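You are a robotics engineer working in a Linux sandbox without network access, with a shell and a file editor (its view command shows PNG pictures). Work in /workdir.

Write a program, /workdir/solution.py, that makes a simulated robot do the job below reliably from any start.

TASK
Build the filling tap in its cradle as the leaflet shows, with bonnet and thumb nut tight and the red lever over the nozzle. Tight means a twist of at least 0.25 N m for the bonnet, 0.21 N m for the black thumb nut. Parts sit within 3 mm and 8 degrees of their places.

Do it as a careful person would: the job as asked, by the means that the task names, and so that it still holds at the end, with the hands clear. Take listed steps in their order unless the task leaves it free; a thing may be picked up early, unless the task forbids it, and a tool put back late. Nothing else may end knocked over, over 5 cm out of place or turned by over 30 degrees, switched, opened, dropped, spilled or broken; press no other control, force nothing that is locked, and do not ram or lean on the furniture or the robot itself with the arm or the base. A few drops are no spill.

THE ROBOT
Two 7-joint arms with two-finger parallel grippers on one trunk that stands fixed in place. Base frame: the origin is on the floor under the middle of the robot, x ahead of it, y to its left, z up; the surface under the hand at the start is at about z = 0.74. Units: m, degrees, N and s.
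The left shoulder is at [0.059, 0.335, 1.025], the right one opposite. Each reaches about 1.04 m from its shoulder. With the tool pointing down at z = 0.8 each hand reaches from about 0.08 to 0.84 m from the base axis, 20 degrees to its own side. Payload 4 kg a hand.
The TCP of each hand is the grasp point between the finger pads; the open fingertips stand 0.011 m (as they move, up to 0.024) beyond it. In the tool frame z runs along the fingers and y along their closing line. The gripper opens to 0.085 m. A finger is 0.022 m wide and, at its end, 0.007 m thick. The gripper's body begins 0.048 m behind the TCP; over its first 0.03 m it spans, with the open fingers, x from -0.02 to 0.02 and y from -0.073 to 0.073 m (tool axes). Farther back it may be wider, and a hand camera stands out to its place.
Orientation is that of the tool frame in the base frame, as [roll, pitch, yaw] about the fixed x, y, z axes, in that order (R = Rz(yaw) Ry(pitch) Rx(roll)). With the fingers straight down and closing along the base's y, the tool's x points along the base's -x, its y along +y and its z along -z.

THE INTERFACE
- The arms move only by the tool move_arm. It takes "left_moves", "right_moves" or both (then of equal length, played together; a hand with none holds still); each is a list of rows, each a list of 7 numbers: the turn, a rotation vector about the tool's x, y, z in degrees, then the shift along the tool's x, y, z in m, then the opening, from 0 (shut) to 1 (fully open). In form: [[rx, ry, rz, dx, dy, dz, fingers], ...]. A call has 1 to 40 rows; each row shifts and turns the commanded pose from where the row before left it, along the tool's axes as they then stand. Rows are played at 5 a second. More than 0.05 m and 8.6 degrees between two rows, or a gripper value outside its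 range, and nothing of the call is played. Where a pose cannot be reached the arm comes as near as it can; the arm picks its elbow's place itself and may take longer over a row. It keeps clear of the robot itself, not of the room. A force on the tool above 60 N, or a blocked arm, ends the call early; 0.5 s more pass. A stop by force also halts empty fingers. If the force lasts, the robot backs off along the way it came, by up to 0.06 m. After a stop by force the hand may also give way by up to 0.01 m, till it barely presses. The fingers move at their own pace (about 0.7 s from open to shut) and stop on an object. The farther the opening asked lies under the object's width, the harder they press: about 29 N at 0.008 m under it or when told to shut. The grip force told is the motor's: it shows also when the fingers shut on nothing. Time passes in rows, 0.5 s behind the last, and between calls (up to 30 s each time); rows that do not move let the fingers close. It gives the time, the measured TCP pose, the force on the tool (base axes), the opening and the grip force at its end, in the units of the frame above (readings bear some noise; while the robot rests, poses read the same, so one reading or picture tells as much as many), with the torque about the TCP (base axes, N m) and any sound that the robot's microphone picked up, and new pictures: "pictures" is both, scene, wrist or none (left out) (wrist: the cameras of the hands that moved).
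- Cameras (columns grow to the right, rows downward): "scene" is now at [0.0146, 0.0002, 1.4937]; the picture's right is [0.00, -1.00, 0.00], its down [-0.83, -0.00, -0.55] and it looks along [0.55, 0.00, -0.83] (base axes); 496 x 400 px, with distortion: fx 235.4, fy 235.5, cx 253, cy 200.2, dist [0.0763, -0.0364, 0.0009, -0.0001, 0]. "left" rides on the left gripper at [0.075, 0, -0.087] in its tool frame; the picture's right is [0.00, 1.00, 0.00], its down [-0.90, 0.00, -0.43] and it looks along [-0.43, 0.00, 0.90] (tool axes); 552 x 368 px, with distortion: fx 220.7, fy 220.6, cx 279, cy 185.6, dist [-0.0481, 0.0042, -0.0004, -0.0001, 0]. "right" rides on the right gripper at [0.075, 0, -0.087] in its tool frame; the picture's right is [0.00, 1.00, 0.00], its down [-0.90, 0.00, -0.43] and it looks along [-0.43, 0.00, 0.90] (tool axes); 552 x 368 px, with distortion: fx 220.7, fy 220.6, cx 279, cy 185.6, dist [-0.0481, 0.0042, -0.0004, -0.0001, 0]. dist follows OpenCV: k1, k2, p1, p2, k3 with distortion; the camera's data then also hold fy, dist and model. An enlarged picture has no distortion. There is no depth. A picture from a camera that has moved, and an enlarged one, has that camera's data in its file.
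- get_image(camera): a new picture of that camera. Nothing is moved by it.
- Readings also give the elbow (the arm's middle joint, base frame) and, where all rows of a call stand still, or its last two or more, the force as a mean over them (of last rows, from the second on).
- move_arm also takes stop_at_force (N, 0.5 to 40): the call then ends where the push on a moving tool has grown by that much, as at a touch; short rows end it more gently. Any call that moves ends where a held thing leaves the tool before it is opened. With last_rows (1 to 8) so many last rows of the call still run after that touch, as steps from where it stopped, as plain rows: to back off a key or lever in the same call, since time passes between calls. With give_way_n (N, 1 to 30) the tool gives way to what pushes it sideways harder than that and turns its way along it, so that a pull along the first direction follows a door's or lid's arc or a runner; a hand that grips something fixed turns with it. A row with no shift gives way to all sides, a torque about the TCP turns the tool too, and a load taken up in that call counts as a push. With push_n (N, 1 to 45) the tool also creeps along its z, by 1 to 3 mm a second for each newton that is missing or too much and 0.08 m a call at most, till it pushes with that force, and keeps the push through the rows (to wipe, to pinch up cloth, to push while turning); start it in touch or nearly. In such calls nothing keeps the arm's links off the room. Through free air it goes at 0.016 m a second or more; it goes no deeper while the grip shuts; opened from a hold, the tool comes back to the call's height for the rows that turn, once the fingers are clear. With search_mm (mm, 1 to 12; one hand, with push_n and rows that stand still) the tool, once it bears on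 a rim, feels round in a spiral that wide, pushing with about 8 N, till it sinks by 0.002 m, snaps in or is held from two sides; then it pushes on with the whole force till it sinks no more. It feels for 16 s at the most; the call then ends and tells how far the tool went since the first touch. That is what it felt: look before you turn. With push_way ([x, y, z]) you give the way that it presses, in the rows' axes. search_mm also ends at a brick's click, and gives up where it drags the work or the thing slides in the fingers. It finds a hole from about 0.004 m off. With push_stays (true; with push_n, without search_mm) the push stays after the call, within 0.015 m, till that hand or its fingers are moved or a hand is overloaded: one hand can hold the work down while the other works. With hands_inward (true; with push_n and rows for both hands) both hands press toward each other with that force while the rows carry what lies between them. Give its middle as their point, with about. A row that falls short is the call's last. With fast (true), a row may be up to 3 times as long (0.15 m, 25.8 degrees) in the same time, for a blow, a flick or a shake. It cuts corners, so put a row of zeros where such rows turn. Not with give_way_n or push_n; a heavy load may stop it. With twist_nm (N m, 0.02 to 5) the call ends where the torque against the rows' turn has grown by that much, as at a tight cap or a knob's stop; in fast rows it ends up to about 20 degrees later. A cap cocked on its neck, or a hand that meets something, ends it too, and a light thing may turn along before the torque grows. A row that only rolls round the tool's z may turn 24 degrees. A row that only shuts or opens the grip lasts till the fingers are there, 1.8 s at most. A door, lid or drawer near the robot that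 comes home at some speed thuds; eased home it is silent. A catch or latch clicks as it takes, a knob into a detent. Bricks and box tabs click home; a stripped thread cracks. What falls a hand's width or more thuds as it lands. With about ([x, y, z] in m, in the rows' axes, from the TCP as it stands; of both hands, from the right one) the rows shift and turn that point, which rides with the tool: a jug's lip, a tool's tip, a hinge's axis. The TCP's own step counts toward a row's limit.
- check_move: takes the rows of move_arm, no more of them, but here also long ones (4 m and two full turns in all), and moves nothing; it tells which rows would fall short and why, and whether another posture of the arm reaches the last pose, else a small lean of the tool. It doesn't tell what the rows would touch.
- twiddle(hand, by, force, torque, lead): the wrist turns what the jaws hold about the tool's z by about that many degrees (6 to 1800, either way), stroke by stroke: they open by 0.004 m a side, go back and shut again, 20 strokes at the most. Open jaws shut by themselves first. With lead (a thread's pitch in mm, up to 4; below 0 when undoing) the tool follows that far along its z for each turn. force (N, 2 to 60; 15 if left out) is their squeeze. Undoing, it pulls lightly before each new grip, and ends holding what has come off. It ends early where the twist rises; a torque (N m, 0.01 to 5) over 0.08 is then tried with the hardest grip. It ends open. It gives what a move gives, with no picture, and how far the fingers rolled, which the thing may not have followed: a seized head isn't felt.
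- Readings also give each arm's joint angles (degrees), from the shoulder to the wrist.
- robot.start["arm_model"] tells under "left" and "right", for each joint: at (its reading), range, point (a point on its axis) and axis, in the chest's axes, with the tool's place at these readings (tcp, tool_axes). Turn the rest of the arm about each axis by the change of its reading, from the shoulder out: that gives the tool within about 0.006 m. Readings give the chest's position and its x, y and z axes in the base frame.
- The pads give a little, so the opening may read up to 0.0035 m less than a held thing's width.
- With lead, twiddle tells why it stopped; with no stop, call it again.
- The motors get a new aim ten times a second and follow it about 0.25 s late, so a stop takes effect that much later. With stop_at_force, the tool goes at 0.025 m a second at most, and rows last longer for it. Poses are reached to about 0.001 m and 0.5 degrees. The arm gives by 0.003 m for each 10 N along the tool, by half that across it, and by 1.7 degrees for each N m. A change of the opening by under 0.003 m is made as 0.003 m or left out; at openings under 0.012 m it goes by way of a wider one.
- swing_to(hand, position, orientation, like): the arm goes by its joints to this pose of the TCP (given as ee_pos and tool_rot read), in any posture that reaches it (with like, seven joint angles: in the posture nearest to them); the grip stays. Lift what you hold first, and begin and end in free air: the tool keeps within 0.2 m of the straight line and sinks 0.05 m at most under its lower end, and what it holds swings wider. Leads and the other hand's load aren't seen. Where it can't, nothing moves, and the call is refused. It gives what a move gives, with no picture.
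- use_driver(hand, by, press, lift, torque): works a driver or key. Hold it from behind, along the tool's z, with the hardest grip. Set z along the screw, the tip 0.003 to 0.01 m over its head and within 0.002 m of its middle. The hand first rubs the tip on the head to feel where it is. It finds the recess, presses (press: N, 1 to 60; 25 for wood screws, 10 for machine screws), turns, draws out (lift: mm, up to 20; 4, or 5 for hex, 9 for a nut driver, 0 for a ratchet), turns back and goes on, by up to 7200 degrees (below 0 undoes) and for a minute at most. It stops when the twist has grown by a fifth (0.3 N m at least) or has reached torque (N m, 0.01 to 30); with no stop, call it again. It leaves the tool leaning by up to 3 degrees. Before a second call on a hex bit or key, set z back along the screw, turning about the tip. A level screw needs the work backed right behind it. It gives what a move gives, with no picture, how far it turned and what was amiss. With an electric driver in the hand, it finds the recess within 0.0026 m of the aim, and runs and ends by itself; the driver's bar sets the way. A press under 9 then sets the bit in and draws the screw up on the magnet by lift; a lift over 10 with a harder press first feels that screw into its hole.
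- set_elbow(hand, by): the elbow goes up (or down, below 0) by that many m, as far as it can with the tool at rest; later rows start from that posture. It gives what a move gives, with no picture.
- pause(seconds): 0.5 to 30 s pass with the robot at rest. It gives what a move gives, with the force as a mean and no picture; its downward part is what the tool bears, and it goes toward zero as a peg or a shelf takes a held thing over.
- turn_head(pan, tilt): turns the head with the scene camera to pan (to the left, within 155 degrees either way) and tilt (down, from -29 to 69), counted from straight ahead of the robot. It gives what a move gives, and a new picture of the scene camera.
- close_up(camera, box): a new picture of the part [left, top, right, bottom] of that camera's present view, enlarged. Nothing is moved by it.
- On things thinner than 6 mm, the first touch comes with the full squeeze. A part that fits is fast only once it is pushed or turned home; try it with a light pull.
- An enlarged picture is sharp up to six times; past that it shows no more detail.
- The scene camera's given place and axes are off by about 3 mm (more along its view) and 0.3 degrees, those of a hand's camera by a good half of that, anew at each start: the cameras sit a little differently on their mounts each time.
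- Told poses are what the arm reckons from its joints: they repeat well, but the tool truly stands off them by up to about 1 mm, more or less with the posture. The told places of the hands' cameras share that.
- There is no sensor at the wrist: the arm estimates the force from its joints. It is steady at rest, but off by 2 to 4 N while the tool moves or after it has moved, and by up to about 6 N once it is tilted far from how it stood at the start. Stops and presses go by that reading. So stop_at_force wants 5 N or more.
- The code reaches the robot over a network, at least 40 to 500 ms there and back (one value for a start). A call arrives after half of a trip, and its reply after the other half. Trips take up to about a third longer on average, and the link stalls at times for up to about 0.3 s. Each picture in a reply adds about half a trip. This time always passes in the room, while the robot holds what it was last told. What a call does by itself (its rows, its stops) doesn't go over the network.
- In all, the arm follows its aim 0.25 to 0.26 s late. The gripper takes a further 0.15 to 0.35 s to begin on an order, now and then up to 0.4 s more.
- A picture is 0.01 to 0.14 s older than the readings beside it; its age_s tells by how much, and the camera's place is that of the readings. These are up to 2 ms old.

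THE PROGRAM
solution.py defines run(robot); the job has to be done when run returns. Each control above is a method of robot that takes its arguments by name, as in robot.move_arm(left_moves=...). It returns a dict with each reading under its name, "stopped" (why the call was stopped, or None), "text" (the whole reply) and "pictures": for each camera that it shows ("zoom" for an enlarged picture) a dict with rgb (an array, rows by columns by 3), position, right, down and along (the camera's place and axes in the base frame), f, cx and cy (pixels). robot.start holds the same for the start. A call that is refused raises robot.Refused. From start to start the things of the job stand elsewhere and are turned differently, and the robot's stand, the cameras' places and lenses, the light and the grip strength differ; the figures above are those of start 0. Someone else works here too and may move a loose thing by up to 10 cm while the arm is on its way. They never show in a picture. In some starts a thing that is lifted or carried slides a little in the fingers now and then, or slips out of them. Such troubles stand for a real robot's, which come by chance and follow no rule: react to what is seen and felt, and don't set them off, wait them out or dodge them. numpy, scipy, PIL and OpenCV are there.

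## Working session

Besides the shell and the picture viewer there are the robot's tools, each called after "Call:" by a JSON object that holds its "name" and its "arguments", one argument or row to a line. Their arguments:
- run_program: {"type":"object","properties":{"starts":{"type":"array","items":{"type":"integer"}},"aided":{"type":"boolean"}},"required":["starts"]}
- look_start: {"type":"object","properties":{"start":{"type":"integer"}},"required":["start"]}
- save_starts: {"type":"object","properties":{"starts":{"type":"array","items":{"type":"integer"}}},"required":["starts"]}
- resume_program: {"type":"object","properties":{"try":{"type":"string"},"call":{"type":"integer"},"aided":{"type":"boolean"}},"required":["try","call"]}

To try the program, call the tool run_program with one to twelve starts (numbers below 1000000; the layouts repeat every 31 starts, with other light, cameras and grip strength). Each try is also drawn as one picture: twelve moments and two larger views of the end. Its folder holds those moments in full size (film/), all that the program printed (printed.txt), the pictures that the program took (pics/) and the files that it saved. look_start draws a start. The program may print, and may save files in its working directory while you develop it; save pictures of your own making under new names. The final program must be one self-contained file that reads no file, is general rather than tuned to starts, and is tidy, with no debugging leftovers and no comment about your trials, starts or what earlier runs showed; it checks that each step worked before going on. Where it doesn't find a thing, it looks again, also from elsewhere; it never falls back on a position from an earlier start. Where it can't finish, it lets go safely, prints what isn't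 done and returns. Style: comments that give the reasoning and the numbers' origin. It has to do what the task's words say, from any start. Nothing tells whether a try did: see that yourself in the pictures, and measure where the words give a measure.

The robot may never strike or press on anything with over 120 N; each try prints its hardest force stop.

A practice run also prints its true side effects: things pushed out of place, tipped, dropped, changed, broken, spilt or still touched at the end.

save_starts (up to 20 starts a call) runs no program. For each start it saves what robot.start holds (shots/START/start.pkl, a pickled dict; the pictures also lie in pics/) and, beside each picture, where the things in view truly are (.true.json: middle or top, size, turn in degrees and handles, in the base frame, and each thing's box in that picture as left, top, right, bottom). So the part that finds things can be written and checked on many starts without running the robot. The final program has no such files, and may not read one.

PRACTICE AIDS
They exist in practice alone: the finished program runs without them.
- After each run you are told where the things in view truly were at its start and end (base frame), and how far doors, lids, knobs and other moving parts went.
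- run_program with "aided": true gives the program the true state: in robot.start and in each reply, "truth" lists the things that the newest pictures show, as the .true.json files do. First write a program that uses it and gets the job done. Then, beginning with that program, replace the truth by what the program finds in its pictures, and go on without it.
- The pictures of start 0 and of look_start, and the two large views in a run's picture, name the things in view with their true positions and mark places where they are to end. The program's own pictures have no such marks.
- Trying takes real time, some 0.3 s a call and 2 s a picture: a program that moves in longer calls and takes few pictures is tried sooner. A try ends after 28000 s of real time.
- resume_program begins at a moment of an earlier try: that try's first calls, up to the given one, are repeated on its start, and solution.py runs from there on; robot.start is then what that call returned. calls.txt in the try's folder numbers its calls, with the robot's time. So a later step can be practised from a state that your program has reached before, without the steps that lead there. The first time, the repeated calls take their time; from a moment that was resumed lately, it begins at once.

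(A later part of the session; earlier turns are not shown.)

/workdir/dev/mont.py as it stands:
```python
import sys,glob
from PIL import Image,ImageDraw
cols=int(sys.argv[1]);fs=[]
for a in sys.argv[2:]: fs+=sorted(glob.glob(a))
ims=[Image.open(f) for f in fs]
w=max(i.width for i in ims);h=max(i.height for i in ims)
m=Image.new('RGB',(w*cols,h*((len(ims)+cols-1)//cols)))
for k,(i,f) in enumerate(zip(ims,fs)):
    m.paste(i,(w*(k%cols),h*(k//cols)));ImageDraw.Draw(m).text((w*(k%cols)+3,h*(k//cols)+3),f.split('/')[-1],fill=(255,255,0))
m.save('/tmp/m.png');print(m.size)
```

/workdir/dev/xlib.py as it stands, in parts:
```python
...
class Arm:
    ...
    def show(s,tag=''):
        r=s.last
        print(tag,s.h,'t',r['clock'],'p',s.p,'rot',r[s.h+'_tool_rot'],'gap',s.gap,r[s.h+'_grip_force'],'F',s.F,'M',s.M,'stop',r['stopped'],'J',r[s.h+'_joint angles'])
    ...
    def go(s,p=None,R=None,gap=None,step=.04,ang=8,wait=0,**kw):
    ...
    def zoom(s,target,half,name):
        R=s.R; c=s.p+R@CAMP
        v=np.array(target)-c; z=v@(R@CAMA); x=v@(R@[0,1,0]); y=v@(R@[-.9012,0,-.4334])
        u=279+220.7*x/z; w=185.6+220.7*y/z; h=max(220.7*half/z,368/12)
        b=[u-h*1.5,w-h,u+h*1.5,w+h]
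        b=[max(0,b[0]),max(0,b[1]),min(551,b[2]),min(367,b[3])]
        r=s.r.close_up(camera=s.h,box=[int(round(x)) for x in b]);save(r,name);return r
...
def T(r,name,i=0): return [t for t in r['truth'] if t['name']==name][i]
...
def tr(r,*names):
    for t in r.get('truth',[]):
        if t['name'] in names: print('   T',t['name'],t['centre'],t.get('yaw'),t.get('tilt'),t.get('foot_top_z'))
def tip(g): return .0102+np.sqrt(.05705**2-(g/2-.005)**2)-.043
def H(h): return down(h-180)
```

View /tmp/m.png

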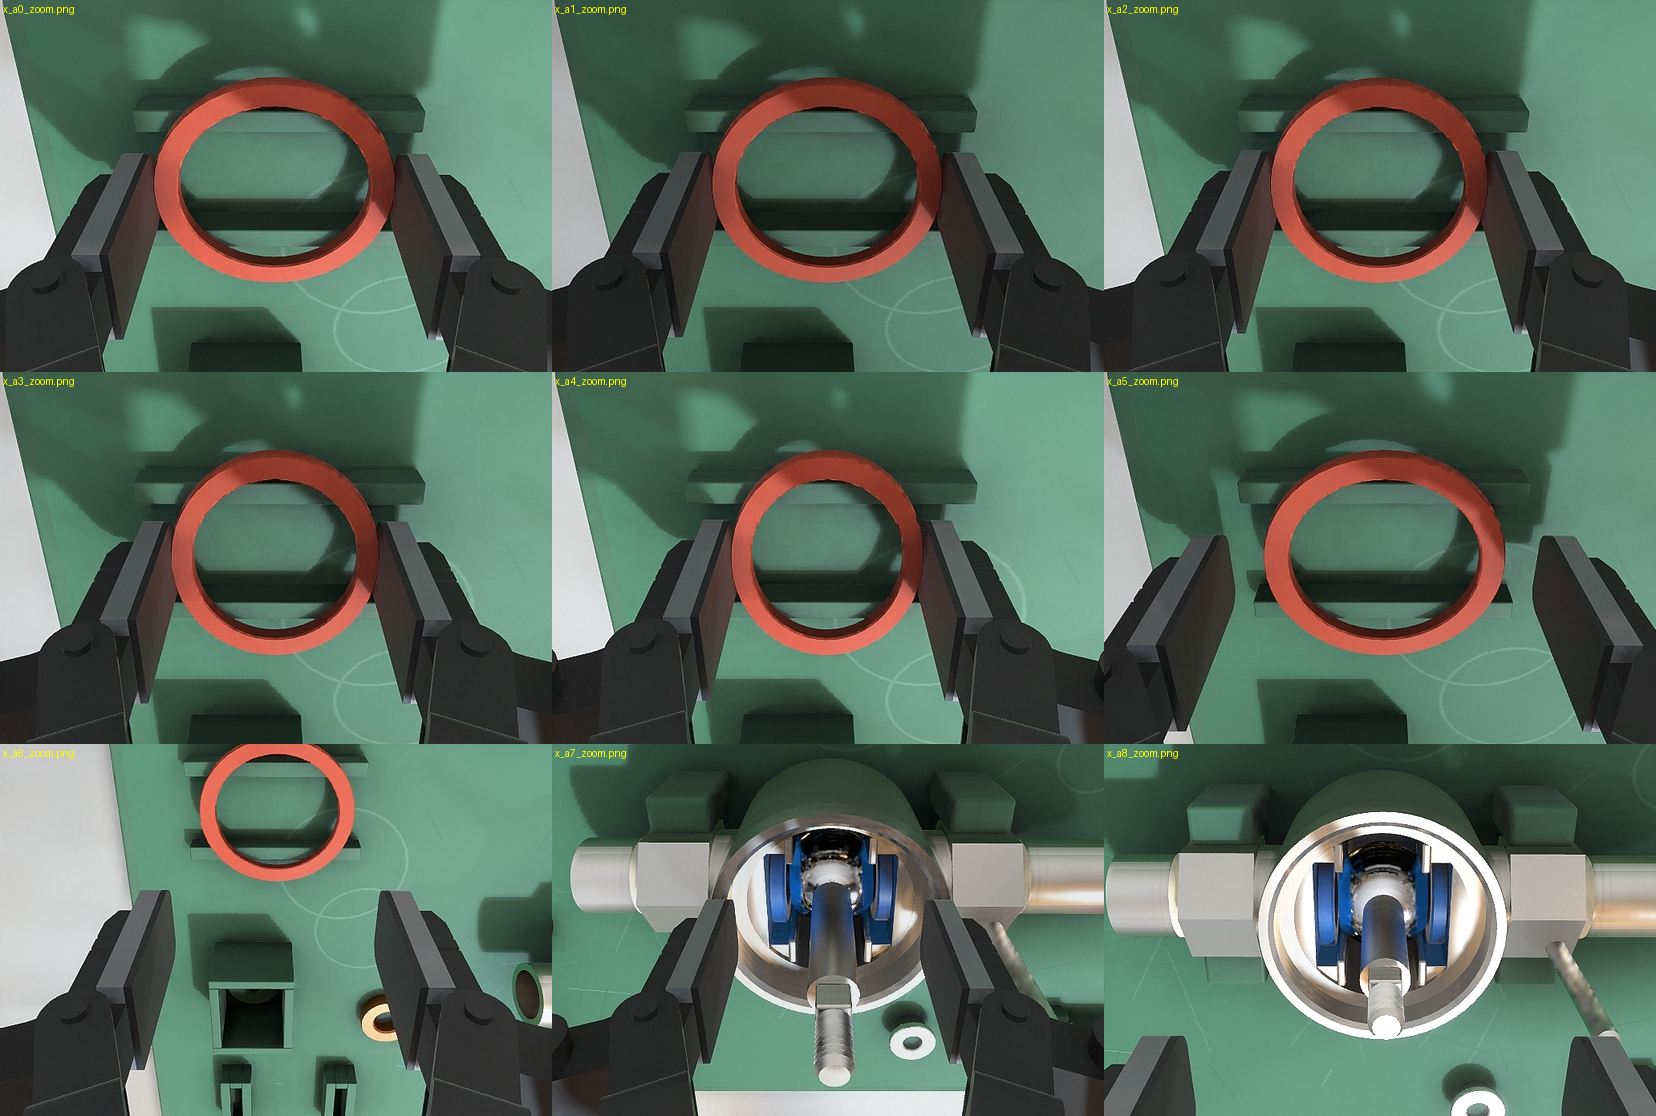

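```bash
cd /workdir; cat > dev/e8.py <<'EOF'
def run(robot):
    A=Arm(robot,'right');L=Arm(robot,'left');s=robot.start
    C=np.array([.6614,-.0347]);B=.75
    A.go([.6,-.25,.92],H(0))
    G=np.array([.736,.155])
    L.go([.6,.25,.92],H(0),gap=.075)
    L.go([*G,.85],H(0))
    for k,(z,g) in enumerate(((.003,.054),(.003,.046),(.003,.036),(.007,.046))):
        p=np.array([*G,B+z+tip(g)])
        L.go(p,wait=1)
        r=L.go(gap=g,wait=4);L.show('grip')
        r=L.go(p+[0,0,.015],step=.005,wait=2);L.show('lift')
        r=L.zoom([*G,.77],.045,f'a{k}');tr(r,'bonnet gasket')
        L.go(p,step=.005)
        r=L.go(gap=.075,wait=3,pictures='wrist');tr(r,'bonnet gasket')
    G=np.array(T(r,'bonnet gasket')['centre'][:2])
    L.go([*G,.80]);L.go([G[0],G[1]+.0267,.80],gap=.022,wait=2)
    L.go([G[0],G[1]+.0267,B+.008+tip(.007)],wait=1)
    r=L.go(gap=0,wait=1);L.show('grip')
    r=L.zoom([*G,.77],.045,f'a5');tr(r,'bonnet gasket')
    r=L.go(L.cp+[0,0,.03],step=.01,wait=2);L.show('lift')
    r=L.zoom([*G,.79],.045,f'a6');tr(r,'bonnet gasket')
EOF
cat dev/xlib.py dev/e8.py > solution.py
```

```text
(no output)
```

Call:
{"name": "resume_program", "arguments": {
  "try": "008_start0",
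  "call": 92,
  "aided": true
}}

```text
start 0: the program ran to its end; ended at 194 s after 34 calls; force stops 0; side effects: tap gasket is still touched; picture: runs/011_start0/film.png
truly, at the start (base frame, m): seat ring middle [0.567, 0.175, 0.766], turned -90.0 degrees; seat ring middle [0.567, 0.12, 0.766], turned -90.0 degrees; ball stem middle [0.524, -0.024, 0.8], turned -154.0 degrees; bonnet gasket middle [0.736, 0.155, 0.76], turned -90.0 degrees; stem packing middle [0.513, 0.053, 0.755], turned 12.0 degrees; gland collar middle [0.623, 0.099, 0.753], turned -84.0 degrees; lever washer middle [0.561, -0.075, 0.759], turned -90.0 degrees; red lever middle [0.561, -0.193, 0.762], turned -90.0 degrees; bonnet middle [0.679, -0.244, 0.762], turned -115.0 degrees; black thumb nut middle [0.736, -0.079, 0.756], turned 124.0 degrees; valve casting middle [0.661, -0.051, 0.796], turned -90.0 degrees; green work board middle [0.651, -0.05, 0.761], turned -90.0 degrees
truly, at the end (base frame, m): seat ring middle [0.661, -0.018, 0.777], turned -90.0 degrees; seat ring middle [0.662, -0.052, 0.777], turned -90.0 degrees; ball stem middle [0.661, -0.035, 0.805], turned -89.0 degrees; bonnet gasket middle [0.734, 0.156, 0.791], turned -88.0 degrees; stem packing middle [0.513, 0.053, 0.755], turned 12.0 degrees; gland collar middle [0.623, 0.099, 0.753], turned -84.0 degrees; lever washer middle [0.561, -0.075, 0.759], turned -90.0 degrees; red lever middle [0.561, -0.193, 0.762], turned -90.0 degrees; bonnet middle [0.679, -0.244, 0.762], turned -115.0 degrees; black thumb nut middle [0.736, -0.079, 0.756], turned 124.0 degrees; valve casting middle [0.661, -0.051, 0.796], turned -90.0 degrees; green work board middle [0.651, -0.05, 0.761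], turned -90.0 degrees; tap leaflet middle [0.922, -0.078, 0.873], turned -93.0 degrees
0.01 -0.05] stop None J [16.0, 69.9, 5.9, 36.0, -5.7, 74.2, -12.3]
lift left t 151.9 p [0.7362 0.1546 0.7883] rot [180.0, -0.1, -0.1] gap 0.0544 0.1 F [-0.4 -3.4  1.9] M [ 0.17 -0.09 -0.02] stop None J [16.0, 69.1, 5.9, 35.0, -5.7, 76.0, -12.3]
   T bonnet gasket [0.737, 0.155, 0.76] -90.0 0 [0.758, 0.762]
  (resync) 
   T bonnet gasket [0.737, 0.155, 0.76] -90.0 0 [0.758, 0.762]
  (resync) 
  (resync) 
grip left t 160.9 p [0.7374 0.1547 0.772 ] rot [179.9, -0.1, 0.0] gap 0.0464 2.5 F [ 2.7 -1.2  9.5] M [0.04 0.47 0.08] stop None J [15.9, 70.3, 5.8, 35.4, -5.7, 74.3, -12.4]
  (resync) 
lift left t 162.9 p [0.7352 0.1554 0.784 ] rot [-180.0, -0.1, -0.1] gap 0.0456 0.4 F [ 2.  -0.9  2.7] M [ 0.16  0.25 -0.14] stop None J [15.9, 69.0, 5.8, 36.1, -5.6, 75.0, -12.3]
   T bonnet gasket [0.735, 0.157, 0.76] -89.0 0 [0.758, 0.762]
  (resync) 
   T bonnet gasket [0.735, 0.157, 0.76] -89.0 0 [0.758, 0.762]
  (resync) 
  (resync) 
grip left t 170.8 p [0.7383 0.1555 0.7734] rot [180.0, -0.4, 0.0] gap 0.0403 1.6 F [ 2.1 -1.3 -0.1] M [ 0.15  0.3  -0.15] stop stopped in row 3 (left hand): the held thing left the tool; the commanded pose is now the measured one J [15.9, 70.1, 5.7, 35.6, -5.6, 74.1, -12.4]
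lift left t 172.7 p [0.7362 0.1549 0.7903] rot [180.0, -0.4, 0.0] gap 0.0372 2.1 F [ 0.8 -1.  -1.4] M [ 0.03  0.01 -0.1 ] stop None J [16.0, 68.5, 5.7, 35.9, -5.5, 75.3, -12.5]
   T bonnet gasket [0.733, 0.155, 0.772] -89.0 0 [0.77, 0.774]
   T bonnet gasket [0.734, 0.156, 0.76] -89.0 0 [0.758, 0.762]
grip left t 180.3 p [0.7363 0.1549 0.778 ] rot [179.9, -0.5, 0.0] gap 0.0468 1.1 F [ 1.3 -1.   0.4] M [ 0.04  0.19 -0.06] stop None J [16.0, 69.2, 5.7, 36.7, -5.5, 73.8, -12.5]
lift left t 182.2 p [0.7366 0.1551 0.7926] rot [179.9, -0.5, 0.0] gap 0.046 0.1 F [ 0.2 -1.3  0.4] M [ 0.    0.17 -0.24] stop None J [15.9, 68.4, 5.7, 35.8, -5.4, 75.5, -12.5]
   T bonnet gasket [0.733, 0.155, 0.76] -88.0 0 [0.758, 0.762]
  (resync) 
   T bonnet gasket [0.733, 0.155, 0.76] -88.0 0 [0.758, 0.762]
  (resync) 
grip left t 191.6 p [0.7335 0.1814 0.7816] rot [-180.0, -0.5, 0.2] gap 0.0084 29.0 F [-0.1 -1.2  0.6] M [ 0.1   0.11 -0.21] stop None J [14.0, 67.1, 5.5, 40.9, -5.2, 71.7, -10.5]
   T bonnet gasket [0.734, 0.156, 0.76] -88.0 0 [0.758, 0.762]
lift left t 193.9 p [0.7334 0.1812 0.8119] rot [-180.0, -0.5, 0.2] gap 0.0084 29.4 F [ 2.  -0.3  0.5] M [-0.18  0.28 -0.09] stop None J [14.0, 65.3, 5.5, 39.2, -5.0, 75.1, -10.6]
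   T bonnet gasket [0.734, 0.156, 0.791] -88.0 0 [0.788, 0.793]
```

```bash
cd /workdir; d=$(ls -d runs/*start0|tail -1); echo $d; tail -1 $d/calls.txt; head -9 $d/printed.txt | sed 's/ J \[.*//'; python3 dev/mont.py 3 "$d/x_a*.png"
```

```text
runs/011_start0
126 194.2 s close_up
grip left t 150.0 p [0.7357 0.1546 0.7731] rot [180.0, 0.0, -0.1] gap 0.0548 0.1 F [-0.2 -3.5  1.6] M [ 0.39 -0.01 -0.05] stop None
lift left t 151.9 p [0.7362 0.1546 0.7883] rot [180.0, -0.1, -0.1] gap 0.0544 0.1 F [-0.4 -3.4  1.9] M [ 0.17 -0.09 -0.02] stop None
   T bonnet gasket [0.737, 0.155, 0.76] -90.0 0 [0.758, 0.762]
  (resync) 
   T bonnet gasket [0.737, 0.155, 0.76] -90.0 0 [0.758, 0.762]
  (resync) 
  (resync) 
grip left t 160.9 p [0.7374 0.1547 0.772 ] rot [179.9, -0.1, 0.0] gap 0.0464 2.5 F [ 2.7 -1.2  9.5] M [0.04 0.47 0.08] stop None
  (resync) 
(1656, 744)
```

View /tmp/m.png

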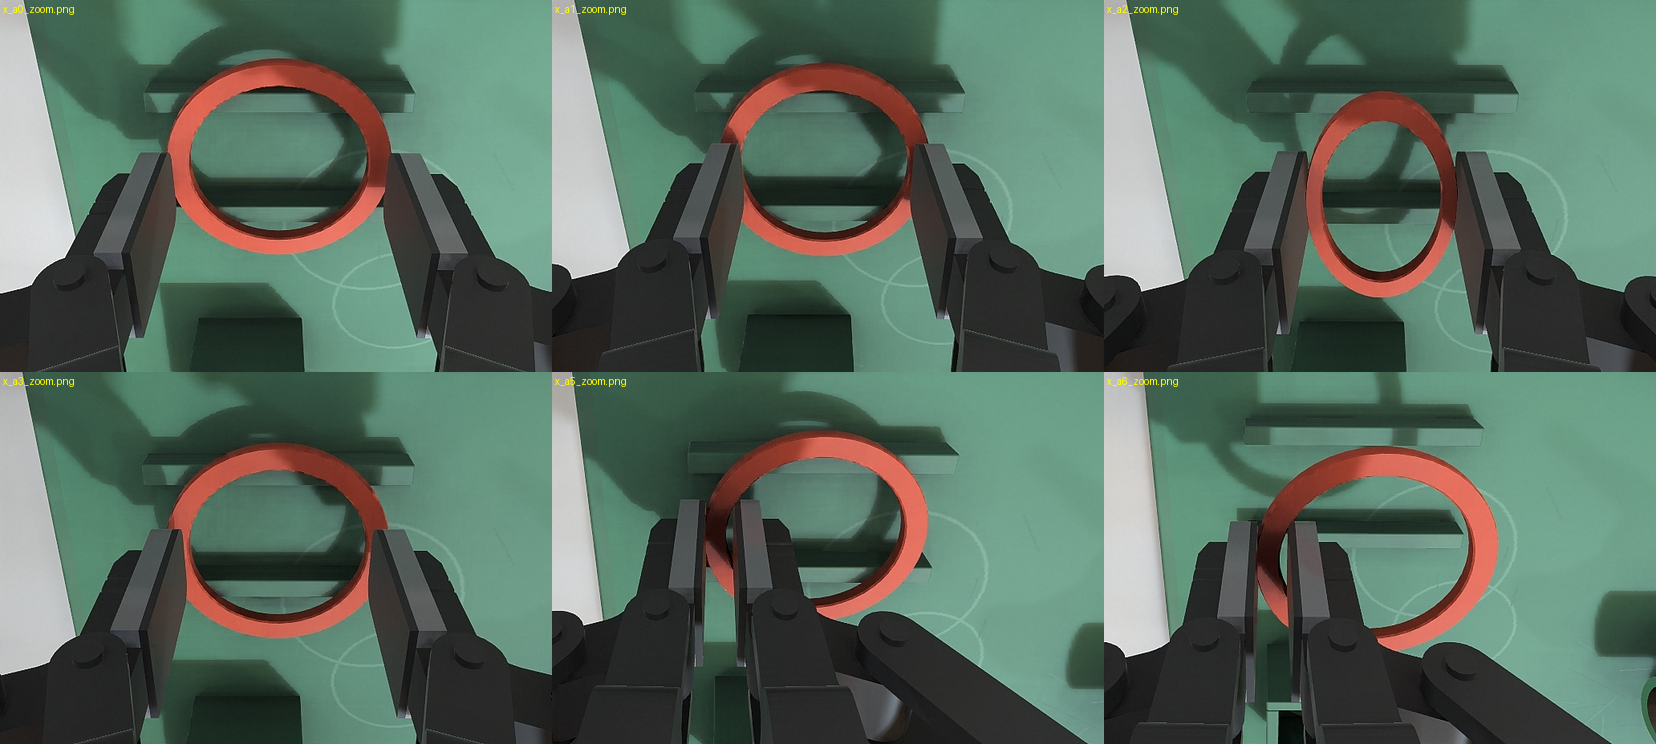

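```bash
cd /workdir; ls; echo ------; cat dev/xlib.py; echo ------; cat dev/vis.py; echo -----; cat lay.py; ls dev runs shots; nproc; free -g
```

```text
dev
lay.py
pics
runs
shots
solution.py
start0
------
import numpy as np, pickle, cv2, time
from scipy.spatial.transform import Rotation as Rot
from PIL import Image
np.set_printoptions(precision=4,suppress=True,linewidth=200)
DOWN=np.array([[-1.,0,0],[0,1,0],[0,0,-1]])
def Rz(a): return Rot.from_euler('z',a,degrees=True).as_matrix()
def Ry(a): return Rot.from_euler('y',a,degrees=True).as_matrix()
def Rx(a): return Rot.from_euler('x',a,degrees=True).as_matrix()
def down(yaw=0,tilt=0): return Rz(yaw)@Ry(tilt)@DOWN
CAMP=np.array([.075,0,-.087]); CAMA=np.array([-.4334,0,.9012])
class Arm:
    def __init__(s,robot,h):
        s.r=robot;s.h=h;s.upd(robot.start);s.g=min(1,s.gap/.085);s.cp=s.p.copy();s.cR=s.R.copy()
    def upd(s,r):
        s.last=r
        s.p=np.array(r[s.h+'_ee_pos']);s.R=Rot.from_euler('xyz',r[s.h+'_tool_rot'],degrees=True).as_matrix()
        s.gap=r[s.h+'_finger_gap'];s.F=np.array(r[s.h+'_force']);s.M=np.array(r[s.h+'_moment'])
    def show(s,tag=''):
        r=s.last
        print(tag,s.h,'t',r['clock'],'p',s.p,'rot',r[s.h+'_tool_rot'],'gap',s.gap,r[s.h+'_grip_force'],'F',s.F,'M',s.M,'stop',r['stopped'],'J',r[s.h+'_joint angles'])
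    def sync(s): s.cp=s.p.copy();s.cR=s.R.copy()
    def rows(s,p,R,g,step=.04,ang=8):
        rv=Rot.from_matrix(s.cR.T@R).as_rotvec(degrees=True)
        n=max(1,int(np.ceil(max(np.linalg.norm(p-s.cp)/step,np.linalg.norm(rv)/ang))))
        out=[];Rc=s.cR;d=(p-s.cp)/n;dR=Rot.from_rotvec(rv/n,degrees=True).as_matrix()
        for i in range(n):
            out.append([*map(float,rv/n),*map(float,Rc.T@d),float(g)]);Rc=Rc@dR
        return out
    def go(s,p=None,R=None,gap=None,step=.04,ang=8,wait=0,**kw):
        p=s.cp if p is None else np.array(p,float);R=s.cR if R is None else R
        if gap is not None: s.g=float(np.clip(gap/.085,0,1))
        rows=s.rows(p,R,s.g,step,ang)+[[0,0,0,0,0,0,s.g]]*wait
        for i in range(0,len(rows),40):
            r=s.r.move_arm(**{s.h+'_moves':rows[i:i+40]},**kw);s.upd(r)
            if r['stopped']: break
        s.cp=p.copy();s.cR=R.copy()
        if r['stopped'] or 'push_n' in kw or np.linalg.norm(s.p-s.cp)>.004 or Rot.from_matrix(s.R.T@s.cR).magnitude()>.03: print('  (resync)',r['text'][:300].split('clock')[0]);s.sync()
        return r
    def camat(s,target,dist,yaw=0,tilt=0):
        R=down(yaw,tilt); c=np.array(target)-R@CAMA*dist
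        return c-R@CAMP,R
    def zoom(s,target,half,name):
        R=s.R; c=s.p+R@CAMP
        v=np.array(target)-c; z=v@(R@CAMA); x=v@(R@[0,1,0]); y=v@(R@[-.9012,0,-.4334])
        u=279+220.7*x/z; w=185.6+220.7*y/z; h=max(220.7*half/z,368/12)
        b=[u-h*1.5,w-h,u+h*1.5,w+h]
        b=[max(0,b[0]),max(0,b[1]),min(551,b[2]),min(367,b[3])]
        r=s.r.close_up(camera=s.h,box=[int(round(x)) for x in b]);save(r,name);return r
def save(r,name):
    for k,p in r['pictures'].items():
        Image.fromarray(p['rgb']).save(f'x_{name}_{k}.png'); pickle.dump(dict(p,truth=r.get('truth')),open(f'x_{name}_{k}.pkl','wb'))
def T(r,name,i=0): return [t for t in r['truth'] if t['name']==name][i]
class Kin:
    def __init__(s,st,h):
        m=st['arm_model'][h];A=np.array(st['chest axes']).T;c=np.array(st['chest position'])
        s.at=np.array(m['at']);s.pt=np.array(m['point'])@A.T+c;s.ax=np.array(m['axis'])@A.T
        s.ax/=np.linalg.norm(s.ax,axis=1)[:,None]
        s.p=np.array(st[h+'_ee_pos']);s.R=Rot.from_euler('xyz',st[h+'_tool_rot'],degrees=True).as_matrix();s.lim=np.array(m['range'])
    def fk(s,q):
        R=np.eye(3);t=np.zeros(3);pts=[];axs=[]
        for a,p,d in zip(s.ax,s.pt,np.radians(q-s.at)):
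            pts.append(R@p+t);axs.append(R@a);Q=cv2.Rodrigues(a*d)[0];t=t+R@(p-Q@p);R=R@Q
        return R@s.p+t,R@s.R,np.array(pts),np.array(axs)
    def ik(s,p,R,j7=0):
        v=p-s.pt[1];az=np.degrees(np.arctan2(v[1],v[0]))
        q=np.array([az*s.ax[0][2],45,0,70,0,65,j7],float);fr=[0,1,3,4,5,6]
        for it in range(60):
            pc,Rc,pts,axs=s.fk(q);e=np.r_[p-pc,.3*Rot.from_matrix(R@Rc.T).as_rotvec()]
            if np.linalg.norm(e)<1e-4: break
            J=np.hstack([np.cross(axs,pc-pts),.3*axs])[fr].T
            d=np.degrees(np.linalg.solve(J.T@J+1e-4*np.eye(6),J.T@e));q[fr]+=d*min(1,25/abs(d).max());q[3]=max(q[3],2)
        q[6]=(q[6]+180)%360-180
        return q,np.linalg.norm(e)
def rpy(R): return [float(x) for x in Rot.from_matrix(R).as_euler('xyz',degrees=True)]
def swing(A,K,p,R):
    q,e=K.ik(np.array(p),R);print('swing',q,e)
    A.upd(A.r.swing_to(hand=A.h,position=[float(x) for x in p],orientation=rpy(R),like=[float(x) for x in q]));A.sync();A.show('swung');print(A.last['text'][:200].split('clock')[0],A.last[A.h+'_elbow'])
def fine(A,p,R,n=4,verbose=True,tol=.00015):
    p=np.array(p,float);A.go(p,R,step=.02,wait=1)
    for i in range(n):
        e=p-A.p;r=Rot.from_matrix(R@A.R.T).as_rotvec(degrees=True)
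        if verbose: print('   err',e*1000,r)
        if np.linalg.norm(e)<tol and np.linalg.norm(r)<.15: break
        A.go(A.cp+e,Rot.from_rotvec(r,degrees=True).as_matrix()@A.cR,wait=1)
    return A
def txt(r): return r['text'].split('clock')[0]+' | '+r['text'].split('head pan')[-1][20:200]
def tr(r,*names):
    for t in r.get('truth',[]):
        if t['name'] in names: print('   T',t['name'],t['centre'],t.get('yaw'),t.get('tilt'),t.get('foot_top_z'))
def tip(g): return .0102+np.sqrt(.05705**2-(g/2-.005)**2)-.043
def H(h): return down(h-180)
------
import numpy as np,cv2,pickle,glob
from scipy.spatial.transform import Rotation as Rot
from scipy.optimize import least_squares
from scipy.ndimage import map_coordinates,gaussian_filter
from PIL import Image,ImageDraw
np.set_printoptions(precision=4,suppress=True,linewidth=200)
class V:
    def __init__(s,p,cal=None):
        if isinstance(p,str): s.name=p;p=pickle.load(open(p,'rb'))
        s.d=p;s.rgb=p['rgb'];s.R0=np.array([p['right'],p['down'],p['along']]).T
        u,_,vt=np.linalg.svd(s.R0);s.R0=u@vt
        s.c0=np.array(p['position']);s.f=p['f'];s.cx=p['cx'];s.cy=p['cy'];s.set(np.zeros(6) if cal is None else cal)
        s.sm=gaussian_filter(s.rgb.astype(float),(1,1,0))
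    def set(s,cal):
        s.c=s.c0+s.R0@cal[:3];s.R=s.R0@Rot.from_rotvec(cal[3:]).as_matrix()
    def proj(s,P):
        q=(np.asarray(P)-s.c)@s.R
        return np.stack([s.cx+s.f*q[...,0]/q[...,2],s.cy+s.f*q[...,1]/q[...,2]],-1)
    def ray(s,uv):
        uv=np.asarray(uv,float)
        return np.stack([(uv[...,0]-s.cx)/s.f,(uv[...,1]-s.cy)/s.f,np.ones(uv.shape[:-1])],-1)@s.R.T
    def onz(s,uv,z):
        d=s.ray(uv);return s.c+d*((z-s.c[2])/d[...,2])[...,None]
    def plane(s,o,ex,ey,half,res=1e-4):
        hx,hy=(half,half) if np.isscalar(half) else half
        a=np.arange(-hx,hx+1e-9,res);b=np.arange(-hy,hy+1e-9,res)
        P=np.array(o)+a[None,:,None]*np.array(ex)-b[:,None,None]*np.array(ey)
        uv=s.proj(P).astype(np.float32)
        return cv2.remap(s.rgb,uv[...,0],uv[...,1],cv2.INTER_CUBIC)
def grid(im,half,res,step=.005):
    hx,hy=(half,half) if np.isscalar(half) else half
    I=Image.fromarray(im);d=ImageDraw.Draw(I,'RGBA')
    for k in range(-60,61):
        x=(k*step+hx)/res;y=(hy-k*step)/res
        c=(255,255,0,110) if k%2==0 else (0,255,255,50)
        if 0<=x<I.width: d.line([x,0,x,I.height],fill=c);d.text((x+2,2),str(int(round(k*step*1000))),fill=(255,255,0))
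        if 0<=y<I.height: d.line([0,y,I.width,y],fill=c);d.text((2,y+1),str(int(round(k*step*1000))),fill=(255,255,0))
    return np.array(I)
def circ(c,r,n=120):
    a=np.linspace(0,2*np.pi,n,endpoint=False)
    return np.array(c)+r*np.stack([np.cos(a),np.sin(a),0*a],1)
def edges(v,P,w,green=False):
    uv=v.proj(P);t=np.roll(uv,-1,0)-np.roll(uv,1,0);t/=np.linalg.norm(t,axis=1)[:,None];n=np.stack([t[:,1],-t[:,0]],1)
    n*=np.sign(((uv-uv.mean(0))*n).sum(1))[:,None]
    s=np.arange(-w,w+.01,.25);q=uv[:,None]+s[None,:,None]*n[:,None]
    I=np.stack([map_coordinates(v.sm[...,k],[q[...,1],q[...,0]],order=1,cval=np.nan) for k in range(3)],-1)
    if green: g=np.gradient(I[...,1]-I[...,0]*1.2,axis=1)
    else: g=np.linalg.norm(np.gradient(I,axis=1),axis=2)
    ok=~np.isnan(g).any(1);g=np.nan_to_num(g);k=g.argmax(1)
    ok&=(k>0)&(k<len(s)-1)&(g.max(1)>.5)
    return (uv+s[k][:,None]*n)[ok]
def calib(vs,x0,fixz=None):
    x=np.r_[x0,.0346,np.zeros(6)]
    for w in (25,20,10,5,3,2):
        E=[]
        for v in vs: v.set(x[4:]);E.append(edges(v,circ(x[:3],x[3]),w,w>4))
        def res(x):
            o=[]
            for v,e in zip(vs,E):
                v.set(x[4:]);o.append((np.linalg.norm(v.onz(e,x[2])[:,:2]-x[:2],axis=1)-x[3])*1000)
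            return np.concatenate(o+[x[4:7]*1000/2*.05,x[7:]/.003*.05,[(x[2]-x0[2])*1e6,(x[3]-.0346)*1e5]])
        r=least_squares(res,x,loss='cauchy',f_scale=.03*w,x_scale=.001);x=r.x
    print('cal',x*1000,np.median(abs(r.fun)))
    return x
def vert(v,c,half,res=1e-4):
    d=np.array(c)-v.c;d[2]=0;d/=np.linalg.norm(d)
    return v.plane(c,[d[1],-d[0],0],[0,0,1],half,res)
def fitc(vs,c,r,ws=(12,6,3,2),green=False,fixr=False):
    x=np.r_[c,r]
    for w in ws:
        E=[edges(v,circ(x[:3],x[3]),w,green) for v in vs]
        f=lambda x:np.concatenate([(np.linalg.norm(v.onz(e,x[2])[:,:2]-x[:2],axis=1)-x[3])*1000 for v,e in zip(vs,E)]+[[(x[3]-r)*1e5*fixr]])
        o=least_squares(f,x,loss='cauchy',f_scale=.03*w,x_scale=.001);x=o.x
    print('circle',np.round(x*1000,2),round(np.median(abs(o.fun)),3));return x
-----
import json,sys,numpy as np,glob,pickle
for s in sys.argv[1:]:
    th={}
    for c in('scene','left','right'):
        for t in json.load(open(f'shots/{s}/pics/000_{c}.true.json'))['things']:
            th[(t['name'],tuple(t['centre']))]=t
    th=list(th.values())
    bs=[t for t in th if t['name']=='valve casting']
    if not bs: print(s,[t['name'] for t in th]);continue
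    b=bs[0]
    a=np.radians(b['yaw']);R=np.array([[np.cos(a),-np.sin(a)],[np.sin(a),np.cos(a)]])
    st=pickle.load(open(f'shots/{s}/start.pkl','rb'))
    print('start',s,'casting',b['centre'],b['yaw'],b['size'],b['foot_top_z'],'chest',st['chest position'],st['head pan, tilt'],st['left_ee_pos'],st['right_ee_pos'])
    for t in sorted(th,key=lambda t:t['name']):
        if t is b: continue
        d=R.T@(np.array(t['centre'][:2])-b['centre'][:2])
        print('   %-16s'%t['name'],np.round(d*1000),round((t['yaw']-b['yaw']+180)%360-180),t['tilt'],np.round(np.array(t['size'])*1000),np.round((np.array(t['foot_top_z'])-b['foot_top_z'][0])*1000))
dev:
cal0.npy
cal9.npy
e1.py
e2.py
e3.py
e4.py
e5.py
e6.py
e7.py
e8.py
m1.py
m2.py
m3.py
m4.py
m5.py
m6.py
mont.py
vis.py
xlib.py

runs:
002_start0
003_start1
004_start0
005_start9
006_start0
007_start0
008_start0
009_start0
010_start0
011_start0

shots:
0
1
10
11
2
3
4
5
6
7
8
9
2
               total        used        free      shared  buff/cache   available
Mem:               3           0           3           0           0           3
Swap:              0           0           0
```

```bash
cd /workdir; for f in dev/e4.py dev/e5.py dev/e6.py dev/e7.py dev/e8.py; do echo "=== $f"; cat $f; done; cat dev/mont.py
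```

```text
=== dev/e4.py
def run(robot):
    L=Arm(robot,'left');A=Arm(robot,'right');s=robot.start
    KL=Kin(s,'left');KR=Kin(s,'right')
    swing(L,KL,[.36,.42,1.03],down(90))
    swing(A,KR,[.56,.06,.95],down(180))
    R=down(180)
    for g in (.06,.02):
        A.go([.575,.06,.80],R,gap=g,wait=3)
        fine(A,[.575,.06,.78],R)
        r=A.go([.575,.06,.755],R,step=.001,stop_at_force=6);A.show('touch');print(txt(r))
        A.upd(robot.pause(seconds=.5));A.show('pause')
        for k in range(3):
            A.go(A.cp+[0,0,.0005],wait=2);A.show('up')
    A.go([.575,.06,.83],R,gap=.02)
    C=np.array([.6614,-.0347])
    for y,sx in ((.12,-1),(.175,1)):
        A.go([.567,y,.83],R,gap=.02)
        fine(A,[.567,y,.782-.007+.023],R)
        r=A.go(gap=0,wait=1,pictures='wrist');A.show('grip');tr(r,'seat ring')
        r=A.go([.567,y,.87],R,step=.02);A.show('lift')
        A.go([C[0],C[1]+sx*.0166,.87],R)
        fine(A,[C[0],C[1]+sx*.0166,.8074+.024+.022],R)
        r=A.zoom([C[0],C[1],.81],.04,f's{sx}a');tr(r,'seat ring')
        r=A.go([C[0],C[1]+sx*.0166,.8074+.0245],R,step=.002,stop_at_force=6);A.show('down');print(txt(r))
        r=A.zoom([C[0],C[1],.81],.04,f's{sx}b');tr(r,'seat ring')
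        r=A.go(gap=.014,wait=2);A.show('open');print(txt(r))
        A.go([C[0],C[1],.87],R,gap=.014);A.go(gap=.085,wait=2)
        r=A.zoom([C[0],C[1],.80],.04,f's{sx}c');tr(r,'seat ring','valve casting')
        A.go([.6,.1,.87],R,gap=.02)
=== dev/e5.py
def run(robot):
    A=Arm(robot,'right');s=robot.start;KR=None
    C=np.array([.6614,-.0347]);B=.75
    S=np.array([.5243,-.0239])
    A.go([.6,.05,.90],gap=.04)
    A.go([*S,.90],H(26))
    A.go([S[0]-.11*np.cos(np.radians(26)),S[1]-.11*np.sin(np.radians(26)),.90],H(26),gap=.085,wait=3)
    save(robot.get_image(camera='right'),'a0')
    A.go([S[0]+.11*np.cos(np.radians(26)),S[1]+.11*np.sin(np.radians(26)),.90],H(26),gap=.085,wait=3)
    A.zoom([*S,.79],.05,'a1')
    A.go([*S,.90],H(26),gap=.035)
    fine(A,[*S,B+.062+tip(.012)],H(26),n=1)
    r=A.go(gap=0,wait=1);A.show('grip')
    A.go([*S,.91],step=.02);A.show('lift')
    r=A.zoom([*S,.86],.04,'a2');tr(r,'ball stem')
    A.go([*C,.91],H(90))
    fine(A,[*C,B+.062+tip(.012)+.05],H(90),n=2)
    r=A.zoom([*C,.82],.04,'a3');tr(r,'ball stem')
    r=A.go([*C,B+.062+tip(.012)],step=.003,stop_at_force=8);A.show('down');print(txt(r))
    r=A.zoom([*C,.80],.04,'a4');tr(r,'ball stem','seat ring')
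    r=A.go(gap=.03,wait=2)
    A.go([*C,.90]);A.go(gap=.085,wait=2)
    r=A.zoom([*C,.82],.05,'a5');tr(r,'ball stem','seat ring')
    G=np.array([.736,.155])
    r=robot.check_move(right_moves=A.rows(np.array([.68,.12,.9]),H(45),1,step=1,ang=360));print(r['text'])
=== dev/e6.py
def run(robot):
    A=Arm(robot,'right');L=Arm(robot,'left');s=robot.start
    C=np.array([.6614,-.0347]);B=.75
    A.go([.6,-.25,.92],H(0))
    G=np.array([.736,.155])
    L.go([.6,.25,.92],H(0),gap=.075)
    L.go([*G,.85],H(0))
    fine(L,[*G,B+.009+tip(.06)],H(0),n=1)
    r=L.zoom([*G,.76],.045,'a0');tr(r,'bonnet gasket')
    r=L.go(gap=.056,wait=3);L.show('grip')
    L.go([*G,.85],step=.02);L.show('lift')
    r=L.zoom([*G,.835],.045,'a1');tr(r,'bonnet gasket')
    L.go([.70,.1,.885],H(0))
    fine(L,[*C,.885],H(0),n=1)
    r=L.go([*C,B+.05+tip(.06)],step=.004,stop_at_force=6);L.show('down');print(txt(r))
    r=L.zoom([*C,.81],.05,'a2');tr(r,'bonnet gasket','ball stem')
    L.go(gap=.07,wait=2);L.go([*C,.89])
    r=L.zoom([*C,.81],.05,'a3');tr(r,'bonnet gasket','ball stem')
    L.go([.6,.2,.92]);L.go([.42,.35,1.0])
    N=np.array([.6796,-.2436])
    A.go([*N,.85],H(5),gap=.065)
    fine(A,[*N,B+.010+tip(.045)],H(5),n=1)
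    r=A.go(gap=0,wait=1);A.show('grip')
    A.go([*N,.895],step=.02);A.show('lift')
    r=A.zoom([*N,.885],.045,'a4');tr(r,'bonnet')
    fine(A,[*C,.895],H(65),n=2)
    r=A.zoom([*C,.87],.045,'a5');tr(r,'bonnet')
    r=A.go([*C,B+.055+tip(.045)],step=.003,stop_at_force=7);A.show('down');print(txt(r))
    r=A.zoom([*C,.82],.05,'a6');tr(r,'bonnet','ball stem','bonnet gasket')
    r=robot.twiddle(hand='right',by=180,force=20,torque=.4,lead=2);A.upd(r);A.show('tw');print(r['text'])
    r=A.zoom([*C,.82],.05,'a7');tr(r,'bonnet','ball stem','bonnet gasket')
=== dev/e7.py
def run(robot):
    A=Arm(robot,'right');L=Arm(robot,'left');s=robot.start
    C=np.array([.6614,-.0347]);B=.75
    A.go([.6,-.25,.92],H(0))
    G=np.array([.736,.155])
    L.go([.6,.25,.92],H(0),gap=.075)
    L.go([*G,.85],H(0))
    fine(L,[*G,B+.008+tip(.06)],H(0),n=1)
    for k,g in enumerate((.06,.057,.054,.051,.048)):
        r=L.go(gap=g,wait=4);L.show('grip')
        r=L.zoom([*G,.76],.045,f'a{k}');tr(r,'bonnet gasket')
    L.go(gap=.075,wait=3)
    r=L.zoom([*G,.76],.045,f'a5');tr(r,'bonnet gasket')
    r=L.go(gap=.053,wait=4);L.show('grip')
    L.go([*G,.85],step=.02);L.show('lift')
    r=L.zoom([*G,.835],.045,'a6');tr(r,'bonnet gasket')
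    L.go([.70,.1,.885],H(0))
    fine(L,[*C,.885],H(0),n=1)
    r=L.go([*C,B+.05+tip(.06)],step=.004,stop_at_force=6);L.show('down');print(txt(r))
    r=L.zoom([*C,.81],.05,'a7');tr(r,'bonnet gasket','ball stem')
    L.go(gap=.07,wait=2);L.go([*C,.89])
    r=L.zoom([*C,.81],.05,'a8');tr(r,'bonnet gasket','ball stem')
    L.go([.6,.2,.92]);L.go([.42,.35,1.0])
=== dev/e8.py
def run(robot):
    A=Arm(robot,'right');L=Arm(robot,'left');s=robot.start
    C=np.array([.6614,-.0347]);B=.75
    A.go([.6,-.25,.92],H(0))
    G=np.array([.736,.155])
    L.go([.6,.25,.92],H(0),gap=.075)
    L.go([*G,.85],H(0))
    for k,(z,g) in enumerate(((.003,.054),(.003,.046),(.003,.036),(.007,.046))):
        p=np.array([*G,B+z+tip(g)])
        L.go(p,wait=1)
        r=L.go(gap=g,wait=4);L.show('grip')
        r=L.go(p+[0,0,.015],step=.005,wait=2);L.show('lift')
        r=L.zoom([*G,.77],.045,f'a{k}');tr(r,'bonnet gasket')
        L.go(p,step=.005)
        r=L.go(gap=.075,wait=3,pictures='wrist');tr(r,'bonnet gasket')
    G=np.array(T(r,'bonnet gasket')['centre'][:2])
    L.go([*G,.80]);L.go([G[0],G[1]+.0267,.80],gap=.022,wait=2)
    L.go([G[0],G[1]+.0267,B+.008+tip(.007)],wait=1)
    r=L.go(gap=0,wait=1);L.show('grip')
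    r=L.zoom([*G,.77],.045,f'a5');tr(r,'bonnet gasket')
    r=L.go(L.cp+[0,0,.03],step=.01,wait=2);L.show('lift')
    r=L.zoom([*G,.79],.045,f'a6');tr(r,'bonnet gasket')
import sys,glob
from PIL import Image,ImageDraw
cols=int(sys.argv[1]);fs=[]
for a in sys.argv[2:]: fs+=sorted(glob.glob(a))
ims=[Image.open(f) for f in fs]
w=max(i.width for i in ims);h=max(i.height for i in ims)
m=Image.new('RGB',(w*cols,h*((len(ims)+cols-1)//cols)))
for k,(i,f) in enumerate(zip(ims,fs)):
    m.paste(i,(w*(k%cols),h*(k//cols)));ImageDraw.Draw(m).text((w*(k%cols)+3,h*(k//cols)+3),f.split('/')[-1],fill=(255,255,0))
m.save('/tmp/m.png');print(m.size)
```

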